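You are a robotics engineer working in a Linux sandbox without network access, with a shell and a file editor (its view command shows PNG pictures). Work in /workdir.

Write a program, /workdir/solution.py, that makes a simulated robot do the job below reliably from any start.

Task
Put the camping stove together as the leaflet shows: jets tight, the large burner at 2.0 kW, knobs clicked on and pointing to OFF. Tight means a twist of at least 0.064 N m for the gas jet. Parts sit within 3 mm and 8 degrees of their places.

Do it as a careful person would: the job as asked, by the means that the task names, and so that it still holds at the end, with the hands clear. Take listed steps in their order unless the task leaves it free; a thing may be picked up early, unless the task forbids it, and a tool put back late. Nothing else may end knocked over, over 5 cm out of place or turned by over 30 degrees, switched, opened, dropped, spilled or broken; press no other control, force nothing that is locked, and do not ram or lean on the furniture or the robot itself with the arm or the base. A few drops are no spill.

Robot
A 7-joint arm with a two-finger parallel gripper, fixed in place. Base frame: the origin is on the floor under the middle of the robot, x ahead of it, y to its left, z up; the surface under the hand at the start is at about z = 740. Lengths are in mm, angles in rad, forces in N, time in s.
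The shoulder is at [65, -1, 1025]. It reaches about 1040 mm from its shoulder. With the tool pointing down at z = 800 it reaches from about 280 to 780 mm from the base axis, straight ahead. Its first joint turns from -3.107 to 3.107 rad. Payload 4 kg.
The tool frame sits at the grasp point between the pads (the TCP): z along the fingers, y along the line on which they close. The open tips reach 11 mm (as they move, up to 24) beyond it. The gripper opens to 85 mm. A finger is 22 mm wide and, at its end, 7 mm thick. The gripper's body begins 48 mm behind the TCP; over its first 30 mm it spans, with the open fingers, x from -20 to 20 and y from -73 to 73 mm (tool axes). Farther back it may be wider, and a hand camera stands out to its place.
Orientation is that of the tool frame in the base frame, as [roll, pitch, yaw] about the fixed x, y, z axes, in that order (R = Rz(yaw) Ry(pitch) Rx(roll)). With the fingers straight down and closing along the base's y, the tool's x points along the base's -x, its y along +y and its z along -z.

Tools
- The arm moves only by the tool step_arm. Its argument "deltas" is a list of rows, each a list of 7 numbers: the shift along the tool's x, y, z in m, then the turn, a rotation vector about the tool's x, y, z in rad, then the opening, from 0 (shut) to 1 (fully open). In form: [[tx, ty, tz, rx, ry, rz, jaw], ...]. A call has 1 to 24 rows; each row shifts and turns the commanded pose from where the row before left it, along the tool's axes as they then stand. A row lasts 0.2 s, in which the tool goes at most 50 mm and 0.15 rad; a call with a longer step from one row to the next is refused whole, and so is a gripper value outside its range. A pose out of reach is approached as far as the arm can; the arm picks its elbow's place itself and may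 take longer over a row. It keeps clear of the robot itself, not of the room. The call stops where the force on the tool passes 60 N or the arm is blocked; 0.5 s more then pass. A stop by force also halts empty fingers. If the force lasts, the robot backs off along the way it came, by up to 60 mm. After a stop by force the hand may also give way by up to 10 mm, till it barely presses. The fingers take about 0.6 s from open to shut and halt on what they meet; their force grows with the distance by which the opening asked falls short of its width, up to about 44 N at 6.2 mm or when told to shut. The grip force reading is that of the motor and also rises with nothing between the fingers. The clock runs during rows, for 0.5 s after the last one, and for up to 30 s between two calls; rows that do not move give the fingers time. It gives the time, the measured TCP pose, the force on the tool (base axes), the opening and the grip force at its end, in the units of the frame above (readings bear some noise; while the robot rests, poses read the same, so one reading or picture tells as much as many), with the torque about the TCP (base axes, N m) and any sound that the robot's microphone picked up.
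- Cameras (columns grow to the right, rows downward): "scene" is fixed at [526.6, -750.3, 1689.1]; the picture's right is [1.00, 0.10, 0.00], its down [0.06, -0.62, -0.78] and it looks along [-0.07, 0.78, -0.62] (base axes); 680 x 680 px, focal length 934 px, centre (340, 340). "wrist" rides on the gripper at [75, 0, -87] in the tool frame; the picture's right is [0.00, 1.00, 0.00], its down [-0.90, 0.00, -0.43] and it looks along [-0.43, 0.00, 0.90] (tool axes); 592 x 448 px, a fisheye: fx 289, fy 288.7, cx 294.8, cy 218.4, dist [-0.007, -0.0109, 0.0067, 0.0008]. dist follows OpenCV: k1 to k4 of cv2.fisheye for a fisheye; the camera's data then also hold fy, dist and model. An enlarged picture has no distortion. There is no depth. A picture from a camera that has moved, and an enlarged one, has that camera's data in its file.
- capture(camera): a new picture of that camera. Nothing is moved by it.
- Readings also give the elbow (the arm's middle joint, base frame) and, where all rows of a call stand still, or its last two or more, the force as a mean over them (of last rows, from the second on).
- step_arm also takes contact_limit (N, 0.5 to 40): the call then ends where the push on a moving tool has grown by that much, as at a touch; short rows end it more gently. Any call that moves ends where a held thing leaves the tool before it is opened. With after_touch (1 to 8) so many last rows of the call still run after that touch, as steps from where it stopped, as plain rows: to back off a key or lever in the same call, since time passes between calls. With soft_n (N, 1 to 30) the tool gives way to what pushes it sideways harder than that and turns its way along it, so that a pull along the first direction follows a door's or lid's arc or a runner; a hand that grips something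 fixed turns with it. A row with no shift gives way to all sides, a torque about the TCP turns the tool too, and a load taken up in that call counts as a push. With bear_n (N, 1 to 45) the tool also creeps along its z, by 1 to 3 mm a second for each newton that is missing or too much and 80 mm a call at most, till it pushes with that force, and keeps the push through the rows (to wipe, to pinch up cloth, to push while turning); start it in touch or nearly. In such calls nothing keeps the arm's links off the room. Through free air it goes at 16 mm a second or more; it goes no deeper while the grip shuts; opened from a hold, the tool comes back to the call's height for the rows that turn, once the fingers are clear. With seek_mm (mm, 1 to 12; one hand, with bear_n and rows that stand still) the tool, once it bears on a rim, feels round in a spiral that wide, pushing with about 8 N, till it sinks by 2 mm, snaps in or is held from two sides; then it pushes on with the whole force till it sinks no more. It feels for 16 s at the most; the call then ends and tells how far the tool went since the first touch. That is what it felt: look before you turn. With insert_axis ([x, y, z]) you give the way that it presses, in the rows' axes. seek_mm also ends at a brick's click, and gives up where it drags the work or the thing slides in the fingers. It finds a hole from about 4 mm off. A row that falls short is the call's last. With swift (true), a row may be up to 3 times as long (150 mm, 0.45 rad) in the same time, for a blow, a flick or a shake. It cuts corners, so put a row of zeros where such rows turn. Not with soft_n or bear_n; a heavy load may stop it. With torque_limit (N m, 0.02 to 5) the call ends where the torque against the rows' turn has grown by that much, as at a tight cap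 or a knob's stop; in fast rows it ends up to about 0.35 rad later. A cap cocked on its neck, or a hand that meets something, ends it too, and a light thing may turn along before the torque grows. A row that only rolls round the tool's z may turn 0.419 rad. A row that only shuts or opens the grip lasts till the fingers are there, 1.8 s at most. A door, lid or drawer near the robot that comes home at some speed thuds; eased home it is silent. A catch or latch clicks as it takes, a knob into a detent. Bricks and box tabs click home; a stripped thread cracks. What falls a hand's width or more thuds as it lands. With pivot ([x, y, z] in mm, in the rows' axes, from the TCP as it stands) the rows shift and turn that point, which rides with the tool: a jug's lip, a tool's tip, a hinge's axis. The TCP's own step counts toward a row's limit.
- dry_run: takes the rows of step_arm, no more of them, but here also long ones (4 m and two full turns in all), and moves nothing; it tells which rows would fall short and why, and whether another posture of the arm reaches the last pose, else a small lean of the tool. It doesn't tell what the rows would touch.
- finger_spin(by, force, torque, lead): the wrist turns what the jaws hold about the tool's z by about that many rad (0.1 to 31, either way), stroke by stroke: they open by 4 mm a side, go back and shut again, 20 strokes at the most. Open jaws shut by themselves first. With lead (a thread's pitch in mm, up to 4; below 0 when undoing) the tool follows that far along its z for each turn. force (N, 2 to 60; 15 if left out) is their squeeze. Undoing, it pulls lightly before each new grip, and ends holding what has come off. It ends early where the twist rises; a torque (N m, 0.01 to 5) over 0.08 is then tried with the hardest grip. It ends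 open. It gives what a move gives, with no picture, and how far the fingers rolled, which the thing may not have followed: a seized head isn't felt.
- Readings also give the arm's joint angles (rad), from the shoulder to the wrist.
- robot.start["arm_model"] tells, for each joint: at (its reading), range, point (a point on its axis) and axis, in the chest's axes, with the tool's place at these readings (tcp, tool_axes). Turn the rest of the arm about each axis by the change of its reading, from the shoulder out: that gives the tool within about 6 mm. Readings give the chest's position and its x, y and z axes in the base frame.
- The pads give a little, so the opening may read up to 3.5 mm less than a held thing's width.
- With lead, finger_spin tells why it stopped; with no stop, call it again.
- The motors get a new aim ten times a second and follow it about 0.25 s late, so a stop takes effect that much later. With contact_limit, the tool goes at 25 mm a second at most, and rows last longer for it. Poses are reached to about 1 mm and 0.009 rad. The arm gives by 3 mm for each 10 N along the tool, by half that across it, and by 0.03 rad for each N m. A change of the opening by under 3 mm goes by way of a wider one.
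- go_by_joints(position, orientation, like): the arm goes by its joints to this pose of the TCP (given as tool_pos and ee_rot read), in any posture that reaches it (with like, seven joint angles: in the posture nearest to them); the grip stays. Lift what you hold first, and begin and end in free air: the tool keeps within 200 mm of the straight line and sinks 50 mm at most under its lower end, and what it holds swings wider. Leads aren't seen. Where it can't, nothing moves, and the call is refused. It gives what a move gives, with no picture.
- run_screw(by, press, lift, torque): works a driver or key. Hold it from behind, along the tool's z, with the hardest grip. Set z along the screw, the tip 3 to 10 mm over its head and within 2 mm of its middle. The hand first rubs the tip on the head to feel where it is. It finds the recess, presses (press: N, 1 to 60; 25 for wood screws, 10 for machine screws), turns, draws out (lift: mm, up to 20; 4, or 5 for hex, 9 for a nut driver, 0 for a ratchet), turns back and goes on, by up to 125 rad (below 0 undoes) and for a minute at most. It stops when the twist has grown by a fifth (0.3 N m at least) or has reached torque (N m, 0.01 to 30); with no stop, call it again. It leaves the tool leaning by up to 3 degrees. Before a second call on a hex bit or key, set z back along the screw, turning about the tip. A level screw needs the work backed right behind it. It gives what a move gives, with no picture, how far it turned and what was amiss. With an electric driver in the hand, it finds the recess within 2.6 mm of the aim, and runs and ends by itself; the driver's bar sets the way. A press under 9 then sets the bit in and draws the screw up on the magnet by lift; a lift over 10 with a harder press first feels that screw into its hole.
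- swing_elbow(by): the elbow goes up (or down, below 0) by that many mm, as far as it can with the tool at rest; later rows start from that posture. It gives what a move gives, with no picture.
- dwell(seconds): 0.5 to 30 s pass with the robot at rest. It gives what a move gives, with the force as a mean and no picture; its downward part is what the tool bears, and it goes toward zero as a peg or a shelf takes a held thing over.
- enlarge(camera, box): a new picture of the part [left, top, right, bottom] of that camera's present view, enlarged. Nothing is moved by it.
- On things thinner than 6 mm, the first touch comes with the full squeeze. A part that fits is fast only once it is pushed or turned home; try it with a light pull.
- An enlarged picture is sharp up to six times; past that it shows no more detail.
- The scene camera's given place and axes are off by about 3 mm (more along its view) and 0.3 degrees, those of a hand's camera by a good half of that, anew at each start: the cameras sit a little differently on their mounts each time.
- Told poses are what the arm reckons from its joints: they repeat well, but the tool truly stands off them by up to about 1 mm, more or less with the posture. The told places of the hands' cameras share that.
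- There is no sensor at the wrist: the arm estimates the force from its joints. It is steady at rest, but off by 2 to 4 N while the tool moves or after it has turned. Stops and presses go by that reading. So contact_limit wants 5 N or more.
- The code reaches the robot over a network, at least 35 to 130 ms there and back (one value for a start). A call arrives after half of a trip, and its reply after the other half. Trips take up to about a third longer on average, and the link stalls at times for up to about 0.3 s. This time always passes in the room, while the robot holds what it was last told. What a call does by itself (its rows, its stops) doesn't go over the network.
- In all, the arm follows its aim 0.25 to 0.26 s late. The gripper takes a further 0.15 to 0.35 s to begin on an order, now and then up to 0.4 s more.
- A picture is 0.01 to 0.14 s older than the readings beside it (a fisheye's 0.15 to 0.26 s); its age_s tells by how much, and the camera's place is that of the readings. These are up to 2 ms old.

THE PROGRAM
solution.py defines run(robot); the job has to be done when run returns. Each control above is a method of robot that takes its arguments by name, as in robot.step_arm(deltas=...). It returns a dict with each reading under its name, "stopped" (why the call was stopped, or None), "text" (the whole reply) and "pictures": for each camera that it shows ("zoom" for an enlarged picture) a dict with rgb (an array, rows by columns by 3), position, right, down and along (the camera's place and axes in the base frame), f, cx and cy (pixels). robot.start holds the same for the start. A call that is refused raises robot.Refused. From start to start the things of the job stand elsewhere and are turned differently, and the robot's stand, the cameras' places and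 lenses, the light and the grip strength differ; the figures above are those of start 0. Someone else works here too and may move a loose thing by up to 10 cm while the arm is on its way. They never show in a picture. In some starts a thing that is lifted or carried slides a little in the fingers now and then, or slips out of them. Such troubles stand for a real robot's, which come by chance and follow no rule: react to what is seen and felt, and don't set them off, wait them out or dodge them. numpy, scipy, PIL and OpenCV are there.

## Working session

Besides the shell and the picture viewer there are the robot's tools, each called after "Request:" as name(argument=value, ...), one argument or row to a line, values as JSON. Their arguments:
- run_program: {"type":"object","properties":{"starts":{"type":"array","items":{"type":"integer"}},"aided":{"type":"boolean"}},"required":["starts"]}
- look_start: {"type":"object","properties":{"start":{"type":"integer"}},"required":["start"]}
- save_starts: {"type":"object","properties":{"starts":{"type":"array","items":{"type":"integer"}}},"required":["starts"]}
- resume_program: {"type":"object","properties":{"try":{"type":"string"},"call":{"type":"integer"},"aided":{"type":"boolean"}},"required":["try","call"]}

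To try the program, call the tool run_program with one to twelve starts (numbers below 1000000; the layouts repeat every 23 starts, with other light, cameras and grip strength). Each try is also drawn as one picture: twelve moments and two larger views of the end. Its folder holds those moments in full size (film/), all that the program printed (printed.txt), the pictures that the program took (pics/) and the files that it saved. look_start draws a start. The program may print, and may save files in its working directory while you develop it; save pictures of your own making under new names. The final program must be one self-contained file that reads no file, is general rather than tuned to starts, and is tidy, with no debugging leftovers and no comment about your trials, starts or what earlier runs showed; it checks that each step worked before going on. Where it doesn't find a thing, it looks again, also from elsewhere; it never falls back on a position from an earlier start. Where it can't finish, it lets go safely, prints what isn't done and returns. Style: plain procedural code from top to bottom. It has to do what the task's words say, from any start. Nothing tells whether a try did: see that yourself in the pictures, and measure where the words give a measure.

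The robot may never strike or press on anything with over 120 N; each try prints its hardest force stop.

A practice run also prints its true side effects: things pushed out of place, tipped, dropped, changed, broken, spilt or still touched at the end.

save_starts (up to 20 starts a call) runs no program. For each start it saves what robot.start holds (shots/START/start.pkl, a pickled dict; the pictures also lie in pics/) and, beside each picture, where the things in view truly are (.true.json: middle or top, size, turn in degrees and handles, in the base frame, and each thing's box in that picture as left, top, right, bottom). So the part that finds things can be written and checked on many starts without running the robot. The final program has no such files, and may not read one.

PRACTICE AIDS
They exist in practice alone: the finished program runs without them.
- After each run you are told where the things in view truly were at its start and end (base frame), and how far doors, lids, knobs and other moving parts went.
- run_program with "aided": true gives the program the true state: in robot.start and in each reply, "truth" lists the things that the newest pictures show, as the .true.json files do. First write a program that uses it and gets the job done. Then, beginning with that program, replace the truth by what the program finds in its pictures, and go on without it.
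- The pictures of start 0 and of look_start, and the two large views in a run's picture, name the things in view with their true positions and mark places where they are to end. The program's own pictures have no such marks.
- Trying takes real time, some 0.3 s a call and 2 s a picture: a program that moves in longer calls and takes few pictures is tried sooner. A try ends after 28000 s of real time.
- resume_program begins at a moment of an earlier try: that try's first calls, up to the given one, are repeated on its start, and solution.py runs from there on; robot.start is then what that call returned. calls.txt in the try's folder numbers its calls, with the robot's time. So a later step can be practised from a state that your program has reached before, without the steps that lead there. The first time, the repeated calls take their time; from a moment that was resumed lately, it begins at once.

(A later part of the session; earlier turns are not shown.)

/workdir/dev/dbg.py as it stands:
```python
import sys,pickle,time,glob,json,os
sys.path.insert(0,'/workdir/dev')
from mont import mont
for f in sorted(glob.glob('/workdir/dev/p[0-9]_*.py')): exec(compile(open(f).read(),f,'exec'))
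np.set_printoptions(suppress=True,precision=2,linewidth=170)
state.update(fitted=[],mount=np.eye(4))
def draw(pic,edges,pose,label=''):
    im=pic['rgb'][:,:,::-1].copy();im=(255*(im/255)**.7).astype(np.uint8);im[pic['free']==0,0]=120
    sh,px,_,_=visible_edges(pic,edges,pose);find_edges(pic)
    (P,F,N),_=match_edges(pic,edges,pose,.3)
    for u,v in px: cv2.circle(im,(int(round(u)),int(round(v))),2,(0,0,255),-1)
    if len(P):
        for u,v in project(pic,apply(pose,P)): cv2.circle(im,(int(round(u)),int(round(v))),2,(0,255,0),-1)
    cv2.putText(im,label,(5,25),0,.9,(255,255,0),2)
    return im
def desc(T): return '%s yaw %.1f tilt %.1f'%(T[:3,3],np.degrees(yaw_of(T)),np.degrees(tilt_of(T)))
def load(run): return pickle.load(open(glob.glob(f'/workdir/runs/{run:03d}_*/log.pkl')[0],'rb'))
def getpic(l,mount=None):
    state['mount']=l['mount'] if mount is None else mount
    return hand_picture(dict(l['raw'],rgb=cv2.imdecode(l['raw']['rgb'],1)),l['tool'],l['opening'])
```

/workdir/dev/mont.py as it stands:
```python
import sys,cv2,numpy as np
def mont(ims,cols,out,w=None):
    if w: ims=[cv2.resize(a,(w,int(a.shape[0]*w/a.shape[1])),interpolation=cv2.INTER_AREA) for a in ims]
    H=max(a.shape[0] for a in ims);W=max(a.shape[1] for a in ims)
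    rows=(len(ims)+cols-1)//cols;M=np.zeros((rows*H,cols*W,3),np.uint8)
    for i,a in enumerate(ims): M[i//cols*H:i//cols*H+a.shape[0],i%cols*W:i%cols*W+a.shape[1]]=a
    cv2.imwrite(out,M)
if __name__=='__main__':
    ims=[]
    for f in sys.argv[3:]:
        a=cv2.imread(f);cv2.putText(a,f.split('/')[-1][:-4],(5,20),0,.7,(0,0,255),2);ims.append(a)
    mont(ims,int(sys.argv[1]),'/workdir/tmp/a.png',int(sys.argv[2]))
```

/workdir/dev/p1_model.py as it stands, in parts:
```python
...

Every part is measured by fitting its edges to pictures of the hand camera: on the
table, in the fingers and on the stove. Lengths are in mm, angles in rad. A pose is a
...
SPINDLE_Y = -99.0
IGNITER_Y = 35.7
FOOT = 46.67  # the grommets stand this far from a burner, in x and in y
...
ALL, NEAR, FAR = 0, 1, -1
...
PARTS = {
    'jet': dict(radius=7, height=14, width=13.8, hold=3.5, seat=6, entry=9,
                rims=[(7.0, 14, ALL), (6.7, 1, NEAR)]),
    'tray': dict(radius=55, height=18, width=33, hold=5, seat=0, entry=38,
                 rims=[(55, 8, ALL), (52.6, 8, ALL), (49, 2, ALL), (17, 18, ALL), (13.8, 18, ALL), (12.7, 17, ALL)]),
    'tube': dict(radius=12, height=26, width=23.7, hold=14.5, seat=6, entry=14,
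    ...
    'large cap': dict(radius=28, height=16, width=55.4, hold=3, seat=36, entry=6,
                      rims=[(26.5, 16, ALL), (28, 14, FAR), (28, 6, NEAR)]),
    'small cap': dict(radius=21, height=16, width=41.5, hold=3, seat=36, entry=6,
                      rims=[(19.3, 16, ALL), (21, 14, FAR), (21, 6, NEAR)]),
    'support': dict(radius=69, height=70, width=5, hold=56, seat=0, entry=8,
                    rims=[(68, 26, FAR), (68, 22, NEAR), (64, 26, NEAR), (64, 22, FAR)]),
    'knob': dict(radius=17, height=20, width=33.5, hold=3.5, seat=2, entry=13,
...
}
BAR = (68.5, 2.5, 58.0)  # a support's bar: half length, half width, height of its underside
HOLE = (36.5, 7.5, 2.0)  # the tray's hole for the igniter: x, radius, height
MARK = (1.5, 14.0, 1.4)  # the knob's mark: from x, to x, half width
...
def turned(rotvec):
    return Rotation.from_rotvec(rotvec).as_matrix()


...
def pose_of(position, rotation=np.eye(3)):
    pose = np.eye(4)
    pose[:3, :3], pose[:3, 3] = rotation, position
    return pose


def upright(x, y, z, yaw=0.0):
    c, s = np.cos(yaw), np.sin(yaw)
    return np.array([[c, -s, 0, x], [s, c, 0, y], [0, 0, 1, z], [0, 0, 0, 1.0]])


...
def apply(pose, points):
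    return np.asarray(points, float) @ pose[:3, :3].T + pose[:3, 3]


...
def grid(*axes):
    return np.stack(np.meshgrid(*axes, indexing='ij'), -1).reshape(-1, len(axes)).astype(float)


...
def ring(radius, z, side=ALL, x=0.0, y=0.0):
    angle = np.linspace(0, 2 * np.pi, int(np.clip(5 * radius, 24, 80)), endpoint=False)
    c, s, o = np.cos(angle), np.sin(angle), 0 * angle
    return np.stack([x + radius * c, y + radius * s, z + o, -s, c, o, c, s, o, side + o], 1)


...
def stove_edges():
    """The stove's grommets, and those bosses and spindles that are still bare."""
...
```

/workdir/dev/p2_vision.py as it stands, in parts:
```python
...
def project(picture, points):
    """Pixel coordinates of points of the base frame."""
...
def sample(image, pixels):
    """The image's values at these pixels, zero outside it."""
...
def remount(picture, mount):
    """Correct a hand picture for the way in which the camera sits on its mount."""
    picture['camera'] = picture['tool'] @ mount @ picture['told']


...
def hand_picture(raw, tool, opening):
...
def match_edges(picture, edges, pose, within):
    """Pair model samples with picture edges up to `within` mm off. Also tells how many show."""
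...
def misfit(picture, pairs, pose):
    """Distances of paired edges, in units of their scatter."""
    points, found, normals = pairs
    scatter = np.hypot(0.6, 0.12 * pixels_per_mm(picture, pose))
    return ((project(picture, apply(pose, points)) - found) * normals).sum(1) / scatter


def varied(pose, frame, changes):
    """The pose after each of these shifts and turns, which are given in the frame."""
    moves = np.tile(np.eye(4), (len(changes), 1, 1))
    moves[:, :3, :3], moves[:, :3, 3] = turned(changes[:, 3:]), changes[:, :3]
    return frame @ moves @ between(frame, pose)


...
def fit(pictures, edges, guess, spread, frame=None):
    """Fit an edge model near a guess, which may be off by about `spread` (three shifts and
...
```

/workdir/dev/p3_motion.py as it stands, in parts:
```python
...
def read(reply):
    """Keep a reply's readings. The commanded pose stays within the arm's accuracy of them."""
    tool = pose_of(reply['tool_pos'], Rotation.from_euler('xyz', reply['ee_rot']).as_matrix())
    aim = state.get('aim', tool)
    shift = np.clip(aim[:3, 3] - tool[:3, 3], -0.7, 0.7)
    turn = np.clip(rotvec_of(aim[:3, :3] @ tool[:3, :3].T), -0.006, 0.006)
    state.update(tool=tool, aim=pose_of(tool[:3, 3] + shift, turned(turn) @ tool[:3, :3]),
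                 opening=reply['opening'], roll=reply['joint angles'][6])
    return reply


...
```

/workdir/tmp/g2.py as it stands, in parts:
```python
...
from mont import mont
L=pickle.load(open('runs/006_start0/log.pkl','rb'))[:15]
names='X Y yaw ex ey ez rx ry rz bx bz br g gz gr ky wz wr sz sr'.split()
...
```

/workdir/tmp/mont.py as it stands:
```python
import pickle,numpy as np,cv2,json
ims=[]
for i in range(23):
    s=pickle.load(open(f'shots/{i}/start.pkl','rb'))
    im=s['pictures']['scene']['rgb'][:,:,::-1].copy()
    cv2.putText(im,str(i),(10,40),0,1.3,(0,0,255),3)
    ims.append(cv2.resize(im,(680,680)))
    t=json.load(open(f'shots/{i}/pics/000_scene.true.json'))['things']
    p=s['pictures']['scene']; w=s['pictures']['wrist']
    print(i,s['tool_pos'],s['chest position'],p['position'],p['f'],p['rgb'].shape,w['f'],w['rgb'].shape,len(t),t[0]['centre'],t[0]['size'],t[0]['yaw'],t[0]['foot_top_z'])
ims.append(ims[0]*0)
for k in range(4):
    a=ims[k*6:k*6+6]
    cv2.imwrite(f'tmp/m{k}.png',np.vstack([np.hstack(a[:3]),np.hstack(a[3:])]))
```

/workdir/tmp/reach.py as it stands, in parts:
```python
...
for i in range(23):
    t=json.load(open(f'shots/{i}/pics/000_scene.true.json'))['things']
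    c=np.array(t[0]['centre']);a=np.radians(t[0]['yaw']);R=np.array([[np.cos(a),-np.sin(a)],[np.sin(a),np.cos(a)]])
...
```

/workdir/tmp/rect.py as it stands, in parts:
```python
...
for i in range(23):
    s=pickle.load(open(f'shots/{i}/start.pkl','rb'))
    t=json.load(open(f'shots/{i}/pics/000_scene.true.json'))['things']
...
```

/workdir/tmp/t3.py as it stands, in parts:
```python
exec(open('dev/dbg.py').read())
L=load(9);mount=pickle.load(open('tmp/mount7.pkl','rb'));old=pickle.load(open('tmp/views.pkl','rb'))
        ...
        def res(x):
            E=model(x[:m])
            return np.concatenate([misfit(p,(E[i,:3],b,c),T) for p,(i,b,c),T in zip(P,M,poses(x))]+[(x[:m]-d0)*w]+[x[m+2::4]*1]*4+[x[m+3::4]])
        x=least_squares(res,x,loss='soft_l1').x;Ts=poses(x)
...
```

View /workdir/tmp/a.png

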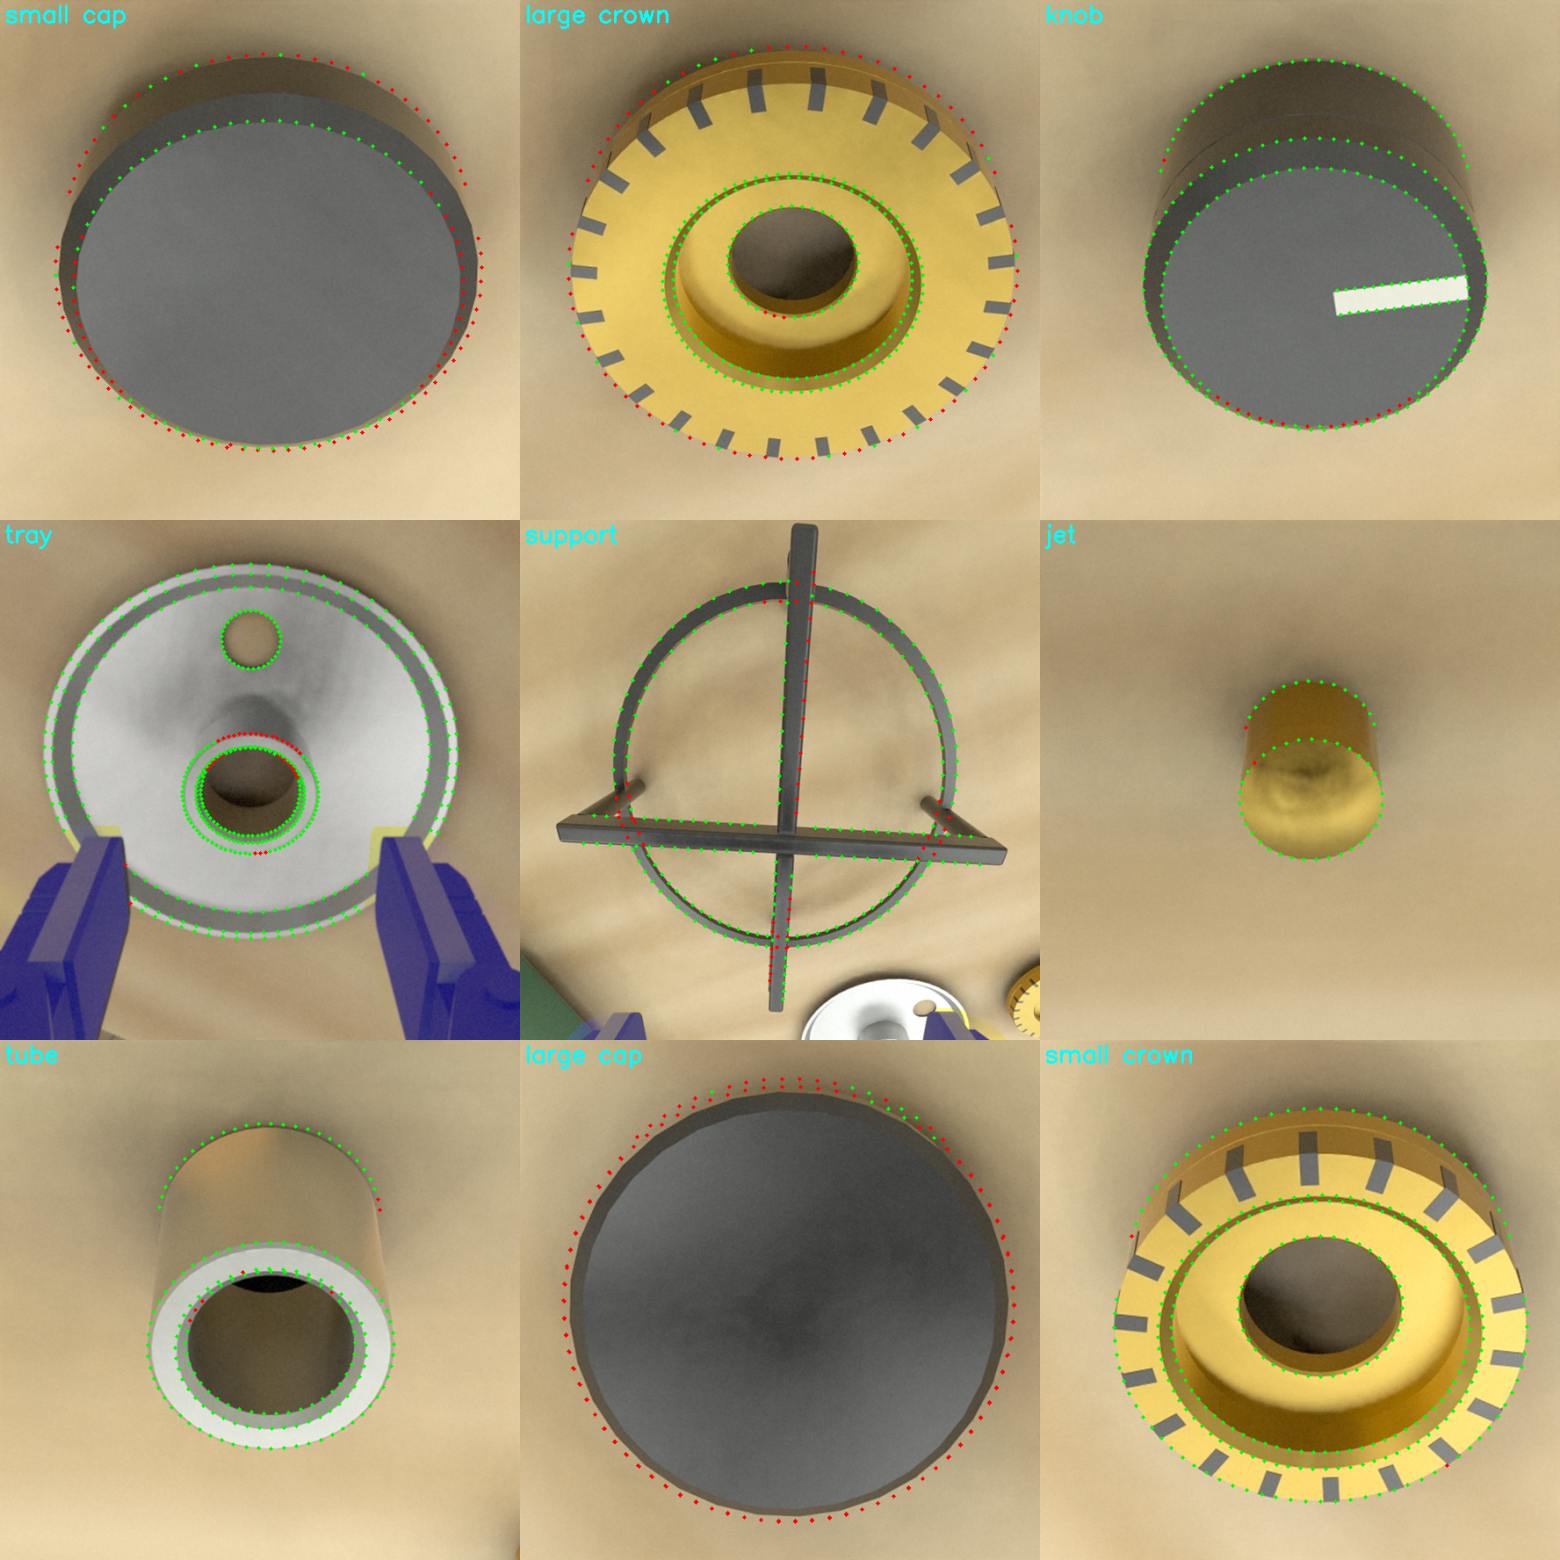

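```bash
cd /workdir; python3 - <<'E'
s=open('dev/p1_model.py').read()
s=s.replace("[(68, 26, FAR), (68, 22, NEAR), (64, 26, NEAR), (64, 22, FAR)]","[(68, 24, FAR), (68, 20, NEAR), (64, 24, NEAR), (64, 20, FAR)]")
s=s.replace("(26.5, 16, ALL)","(26, 16, ALL)").replace("(19.3, 16, ALL)","(19, 16, ALL)").replace("(6.7, 1, NEAR)","(6.8, 2, NEAR)").replace("(28, 14, FAR)","(28, 14, ALL)").replace("(21, 14, FAR)","(21, 14, ALL)")
open('dev/p1_model.py','w').write(s)
E
sed -i 's/+\[x\[m+3::4\]\]/+[x[m+3::4]*300]*30/' tmp/t3.py; python3 tmp/t3.py | grep dz
```

```text
 small cap [18.96 16.   20.94 13.95 20.95  5.86] dz [-0.19  0.11 -0.53 -0.12  1.29] [1.0, 0.97, 0.97, 0.92, 0.92]
 large crown [27.04 15.99 15.76 16.01 14.57 14.75  8.22  9.94 26.96  6.19] dz [ 0.3  -0.14 -0.6  -0.6   0.16  0.4   0.69] [0.89, 0.92, 0.97, 0.98, 0.95, 0.98, 0.96]
 knob [15.   20.   16.99 17.91 17.08  0.15  1.5  14.    1.4 ] dz [-0.53 -0.52 -0.03 -0.28  1.03  0.41  0.78] [0.99, 0.97, 0.9, 0.95, 0.87, 0.91, 0.94]
 tray [55.62  6.77 53.39  6.82 49.51  1.69 17.37 17.96 13.89 18.05 12.82 16.28 36.55  7.5   1.13] dz [-1.45  1.81  0.03  0.4 ] [0.95, 0.82, 0.89, 0.83]
 support [68.06 23.89 67.97 20.36 64.16 21.71 64.14 19.98 68.5   2.6  58.25] dz [-0.02 -0.61 -1.05 -0.53  3.18  0.84] [0.8, 0.86, 0.82, 0.87, 0.84, 0.84]
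 jet [ 6.88 14.    6.76  2.15] dz [ 0.07 -0.17 -0.24  0.06  0.3 ] [1.0, 1.0, 0.98, 1.0, 0.96]
 tube [11.63 25.99  9.18 26.01  8.15 24.97 12.02  0.21] dz [-0.26 -0.26 -0.48 -0.45  0.94  0.41  0.68] [1.0, 0.98, 1.0, 1.0, 0.94, 1.0, 0.97]
 large cap [26.01 16.   27.98 13.98 27.55  2.63] dz [-0.3  -0.74 -0.03 -0.7   0.44  0.67  1.04] [0.96, 0.96, 0.91, 0.91, 0.63, 0.89, 0.8]
 small crown [19.97 16.01 15.71 15.99 14.52 14.74  8.14  9.49 19.89  6.14] dz [ 0.49  0.2  -0.56 -0.09] [0.94, 1.0, 0.99, 0.97]
```

```bash
cd /workdir; python3 - <<'E'
import re
s=open('dev/p1_model.py').read()
new={'jet':"[(6.9, 14, ALL), (6.76, 2.1, NEAR)]",
'tray':"[(55.5, 7, ALL), (53.3, 7, ALL), (49.4, 1.8, ALL),\n                       (17.35, 18, ALL), (13.9, 18, ALL), (12.8, 16.5, ALL)]",
'tube':"[(11.63, 26, ALL), (9.18, 26, ALL), (8.15, 25, ALL), (12, 0.2, NEAR)]",
'large crown':"[(27, 16, ALL), (15.73, 16, ALL), (14.55, 14.75, ALL), (8.2, 9.9, ALL), (26.95, 6.2, NEAR)]",
'small crown':"[(20, 16, ALL), (15.73, 16, ALL), (14.55, 14.75, ALL), (8.2, 9.9, ALL), (19.9, 6.2, NEAR)]",
'large cap':"[(26, 16, ALL), (27.95, 14, ALL), (27.95, 6, NEAR)]",
'small cap':"[(18.96, 16, ALL), (20.95, 14, ALL), (20.95, 6, NEAR)]",
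'support':"[(68, 24, FAR), (68, 20, NEAR), (64.1, 23, NEAR), (64.1, 20, FAR)]",
'knob':"[(15, 20, ALL), (17, 17.9, ALL), (17.05, 0.1, NEAR)]"}
for k,v in new.items():
    s=re.sub(r"('%s': dict\(.*?\n +rims=)\[.*?\]\),"%k,lambda m:m.group(1)+v+"),",s,count=1)
s=s.replace("BAR = (68.5, 2.5, 58.0)","BAR = (68.5, 2.55, 58.2)").replace("HOLE = (36.5, 7.5, 2.0)","HOLE = (36.2, 7.5, 1.5)").replace("IGNITER_Y = 35.7","IGNITER_Y = 36.0")
open('dev/p1_model.py','w').write(s)
E
cat > tmp/t4.py <<'E'
exec(open('dev/dbg.py').read())
L=load(9);P7=[getpic(l) for l in L[:8]]
P0=[hand_picture(c,pose_of(c['p'],c['R']),85) for c in pickle.load(open('runs/006_start0/log.pkl','rb'))[2:15]]
for P,st in ((P7,L[0]['stove']),(P0,upright(401.1,461.1,794,-.772))):
  Ts=[fit([p],stove_edges(),st,[2,2,2,0,0,.005])[0] for p in P];F=[p['f'] for p in P]
  x=np.zeros(13);sp=np.array([2,2,2,.004,.004,.004,5,5,5,.002,.002,.05,.01])
  def setup(x):
    for p,f in zip(P,F): remount(p,pose_of(x[:3]*sp[:3],turned(x[3:6]*sp[3:6])));p['f']=f*(1+x[12]*.01)
    return varied(st,st,(x[6:12]*sp[6:12])[None])[0]
  for it in range(3):
    M=[match_edges(p,stove_edges(),T,.4)[0] for p,T in zip(P,Ts)]
    def res(x):
        T=setup(x)
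        return np.concatenate([misfit(p,m,T) for p,m in zip(P,M)]+[x])
    x=least_squares(res,x,loss='soft_l1').x;T=setup(x);Ts=[T]*len(P)
  print(x[:3]*2,x[3:6]*4,desc(T),'f%',x[12],np.median(abs(res(x))),len(res(x)))
# colours
def kind_of(n): k=n.replace('burner ','');return k if k in PARTS else k.split()[-1]
C={}
for i in range(23):
    s=pickle.load(open(f'shots/{i}/start.pkl','rb'));t=json.load(open(f'shots/{i}/pics/000_scene.true.json'))['things']
    p=hand_picture(s['pictures']['wrist'],pose_of(s['tool_pos'],Rotation.from_euler('xyz',s['ee_rot']).as_matrix()),85)
    lg=np.log(cv2.GaussianBlur(p['rgb'].astype(np.float32),(0,0),.8)+4);f=np.dstack([lg.mean(2),lg[...,2]-lg[...,0],lg[...,1]-lg[...,0]])
    st=upright(*t[0]['centre'][:2],740,np.radians(t[0]['yaw']))
    def get(P):
        u=project(p,P);ok=(sample(p['free'],u)>0)&(np.linalg.norm(u-[295,218],axis=1)<250);return sample(f,u)[ok]
    w=get(apply(st,np.vstack([grid(np.arange(-500,500,10),np.arange(-270,-150,10),[0]),grid(np.r_[-500:-250:10,250:500:10],np.arange(-150,100,10),[0])])));wood=np.median(w,0)
    C.setdefault('woodabs',[]).append(wood[None]);C.setdefault('wood',[]).append(w-wood)
    C.setdefault('stove',[]).append(get(apply(st,grid(np.arange(-170,170,10),np.arange(-100,80,10),[54])))-wood)
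    for o in t[1:15]:
        k=kind_of(o['name']);r=dict(tube=10.4,support=66,jet=3).get(k,PARTS[k]['radius']*.65)
        C.setdefault(k,[]).append(get(ring(r,740+dict(support=22,tray=2).get(k,PARTS[k]['height']),0,*o['centre'][:2])[:,:3])-wood)
for k,v in C.items(): print(k,np.percentile(np.vstack(v),[3,15,50,85,97],axis=0).T.round(2).tolist().__repr__().replace(' ','')[:0],*np.percentile(np.vstack(v),[3,15,50,85,97],axis=0).T)
E
python3 tmp/t4.py
```

```text
[ 0.53 -0.28 -0.22] [2.89 1.45 1.11] [401.64 469.44 793.96] yaw -44.4 tilt 0.1 f% 0.5797775144852915 0.7067576839788323 2941
[ 1.04  0.58 -4.16] [ 2.87  1.16 -0.57] [401.14 460.85 799.14] yaw -44.4 tilt 0.1 f% 0.3259245675886206 0.6103554216925141 2482
woodabs  [4.74 4.79 4.87 4.99 5.14] [-0.65 -0.63 -0.57 -0.53 -0.48] [-0.24 -0.21 -0.19 -0.17 -0.15]
wood  [-0.83 -0.25  0.    0.1   0.15] [-0.12 -0.07  0.    0.07  0.5 ] [-0.05 -0.02  0.    0.02  0.18]
stove  [-1.06 -0.67 -0.6  -0.54 -0.15] [0.49 0.73 0.81 0.85 0.89] [0.26 0.62 0.71 0.76 0.81]
tray  [-0.2  -0.13 -0.04  0.21  0.41] [0.08 0.45 0.49 0.54 0.57] [0.03 0.16 0.18 0.2  0.23]
tube  [-0.87 -0.28 -0.01  0.19  0.29] [0.06 0.18 0.35 0.41 0.43] [0.01 0.06 0.12 0.15 0.16]
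large crown  [-0.88 -0.79 -0.66 -0.51 -0.06] [-0.96 -0.81 -0.72 -0.64 -0.54] [-0.12 -0.1  -0.08 -0.06 -0.05]
large cap  [-1.24 -1.21 -1.15 -1.1  -1.04] [0.44 0.46 0.48 0.51 0.53] [0.14 0.15 0.16 0.18 0.19]
support  [-1.43 -1.16 -0.81 -0.39 -0.19] [-0.26 -0.15 -0.05  0.04  0.22] [-0.09 -0.06 -0.02  0.01  0.06]
small crown  [-1.08 -0.98 -0.74 -0.6  -0.5 ] [-1.23 -1.1  -0.71 -0.55 -0.48] [-0.17 -0.15 -0.1  -0.07 -0.05]
small cap  [-1.24 -1.17 -0.99 -0.71 -0.46] [0.06 0.21 0.46 0.5  0.58] [0.01 0.06 0.15 0.18 0.22]
jet  [-0.79 -0.6  -0.33 -0.07  0.04] [-0.89 -0.75 -0.55 -0.37 -0.2 ] [-0.1  -0.08 -0.05 -0.03 -0.02]
knob  [-0.99 -0.94 -0.78 -0.59  0.13] [0.23 0.39 0.48 0.51 0.53] [0.06 0.13 0.16 0.18 0.19]
```

```bash
cd /workdir && ls -la . dev tmp runs | head -120
```

```text
.:
total 64
drwxr-xr-x  8 agent agent  4096 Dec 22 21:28 .
drwxr-xr-x 22 root  root   4096 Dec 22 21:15 ..
drwxr-xr-x  2 agent agent  4096 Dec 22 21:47 dev
drwxr-xr-x  2 agent agent  4096 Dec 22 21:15 pics
drwxr-xr-x  9 agent agent  4096 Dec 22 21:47 runs
drwxr-xr-x 25 agent agent  4096 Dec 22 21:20 shots
-rw-r--r--  1 agent agent 26571 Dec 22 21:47 solution.py
drwxr-xr-x  3 agent agent  4096 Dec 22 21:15 start0
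drwxr-xr-x  2 agent agent  4096 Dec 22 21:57 tmp

dev:
total 64
drwxr-xr-x 2 agent agent 4096 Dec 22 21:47 .
drwxr-xr-x 8 agent agent 4096 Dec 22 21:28 ..
-rw-r--r-- 1 agent agent 2633 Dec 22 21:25 base0.py
-rw-r--r-- 1 agent agent 4197 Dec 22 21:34 base1.py
-rw-r--r-- 1 agent agent 1173 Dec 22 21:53 dbg.py
-rw-r--r-- 1 agent agent 2040 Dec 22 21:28 geo.py
-rw-r--r-- 1 agent agent 1778 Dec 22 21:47 logwrap.py
-rw-r--r-- 1 agent agent  651 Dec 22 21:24 mont.py
-rw-r--r-- 1 agent agent 6892 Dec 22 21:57 p1_model.py
-rw-r--r-- 1 agent agent 9386 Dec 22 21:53 p2_vision.py
-rw-r--r-- 1 agent agent 7568 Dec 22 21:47 p3_motion.py

runs:
total 36
drwxr-xr-x 9 agent agent 4096 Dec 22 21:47 .
drwxr-xr-x 8 agent agent 4096 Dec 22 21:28 ..
drwxr-xr-x 3 agent agent 4096 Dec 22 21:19 002_start1
drwxr-xr-x 4 agent agent 4096 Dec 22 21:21 004_start0
drwxr-xr-x 4 agent agent 4096 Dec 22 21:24 005_start0
drwxr-xr-x 4 agent agent 4096 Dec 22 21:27 006_start0
drwxr-xr-x 4 agent agent 4096 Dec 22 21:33 007_start0
drwxr-xr-x 4 agent agent 4096 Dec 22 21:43 008_start0
drwxr-xr-x 4 agent agent 4096 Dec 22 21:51 009_start7

tmp:
total 106208
drwxr-xr-x 2 agent agent     4096 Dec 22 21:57 .
drwxr-xr-x 8 agent agent     4096 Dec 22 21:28 ..
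-rw-r--r-- 1 agent agent  2961302 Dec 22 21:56 a.png
-rw-r--r-- 1 agent agent  2089956 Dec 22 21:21 b.png
-rw-r--r-- 1 agent agent      682 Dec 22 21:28 g1.py
-rw-r--r-- 1 agent agent     1832 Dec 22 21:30 g2.py
-rw-r--r-- 1 agent agent      837 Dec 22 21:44 g3.py
-rw-r--r-- 1 agent agent  4288904 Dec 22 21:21 m0.png
-rw-r--r-- 1 agent agent  3980964 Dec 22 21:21 m1.png
-rw-r--r-- 1 agent agent  4251098 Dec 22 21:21 m2.png
-rw-r--r-- 1 agent agent  3442765 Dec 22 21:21 m3.png
-rw-r--r-- 1 agent agent      701 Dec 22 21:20 mont.py
-rw-r--r-- 1 agent agent      278 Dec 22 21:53 mount7.pkl
-rw-r--r-- 1 agent agent      981 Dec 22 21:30 reach.py
-rw-r--r-- 1 agent agent     1141 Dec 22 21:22 rect.py
-rw-r--r-- 1 agent agent     1604 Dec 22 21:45 t1.py
-rw-r--r-- 1 agent agent     1698 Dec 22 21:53 t2.py
-rw-r--r-- 1 agent agent     2287 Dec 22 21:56 t3.py
-rw-r--r-- 1 agent agent     2436 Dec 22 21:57 t4.py
-rw-r--r-- 1 agent agent 87676267 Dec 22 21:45 views.pkl
```

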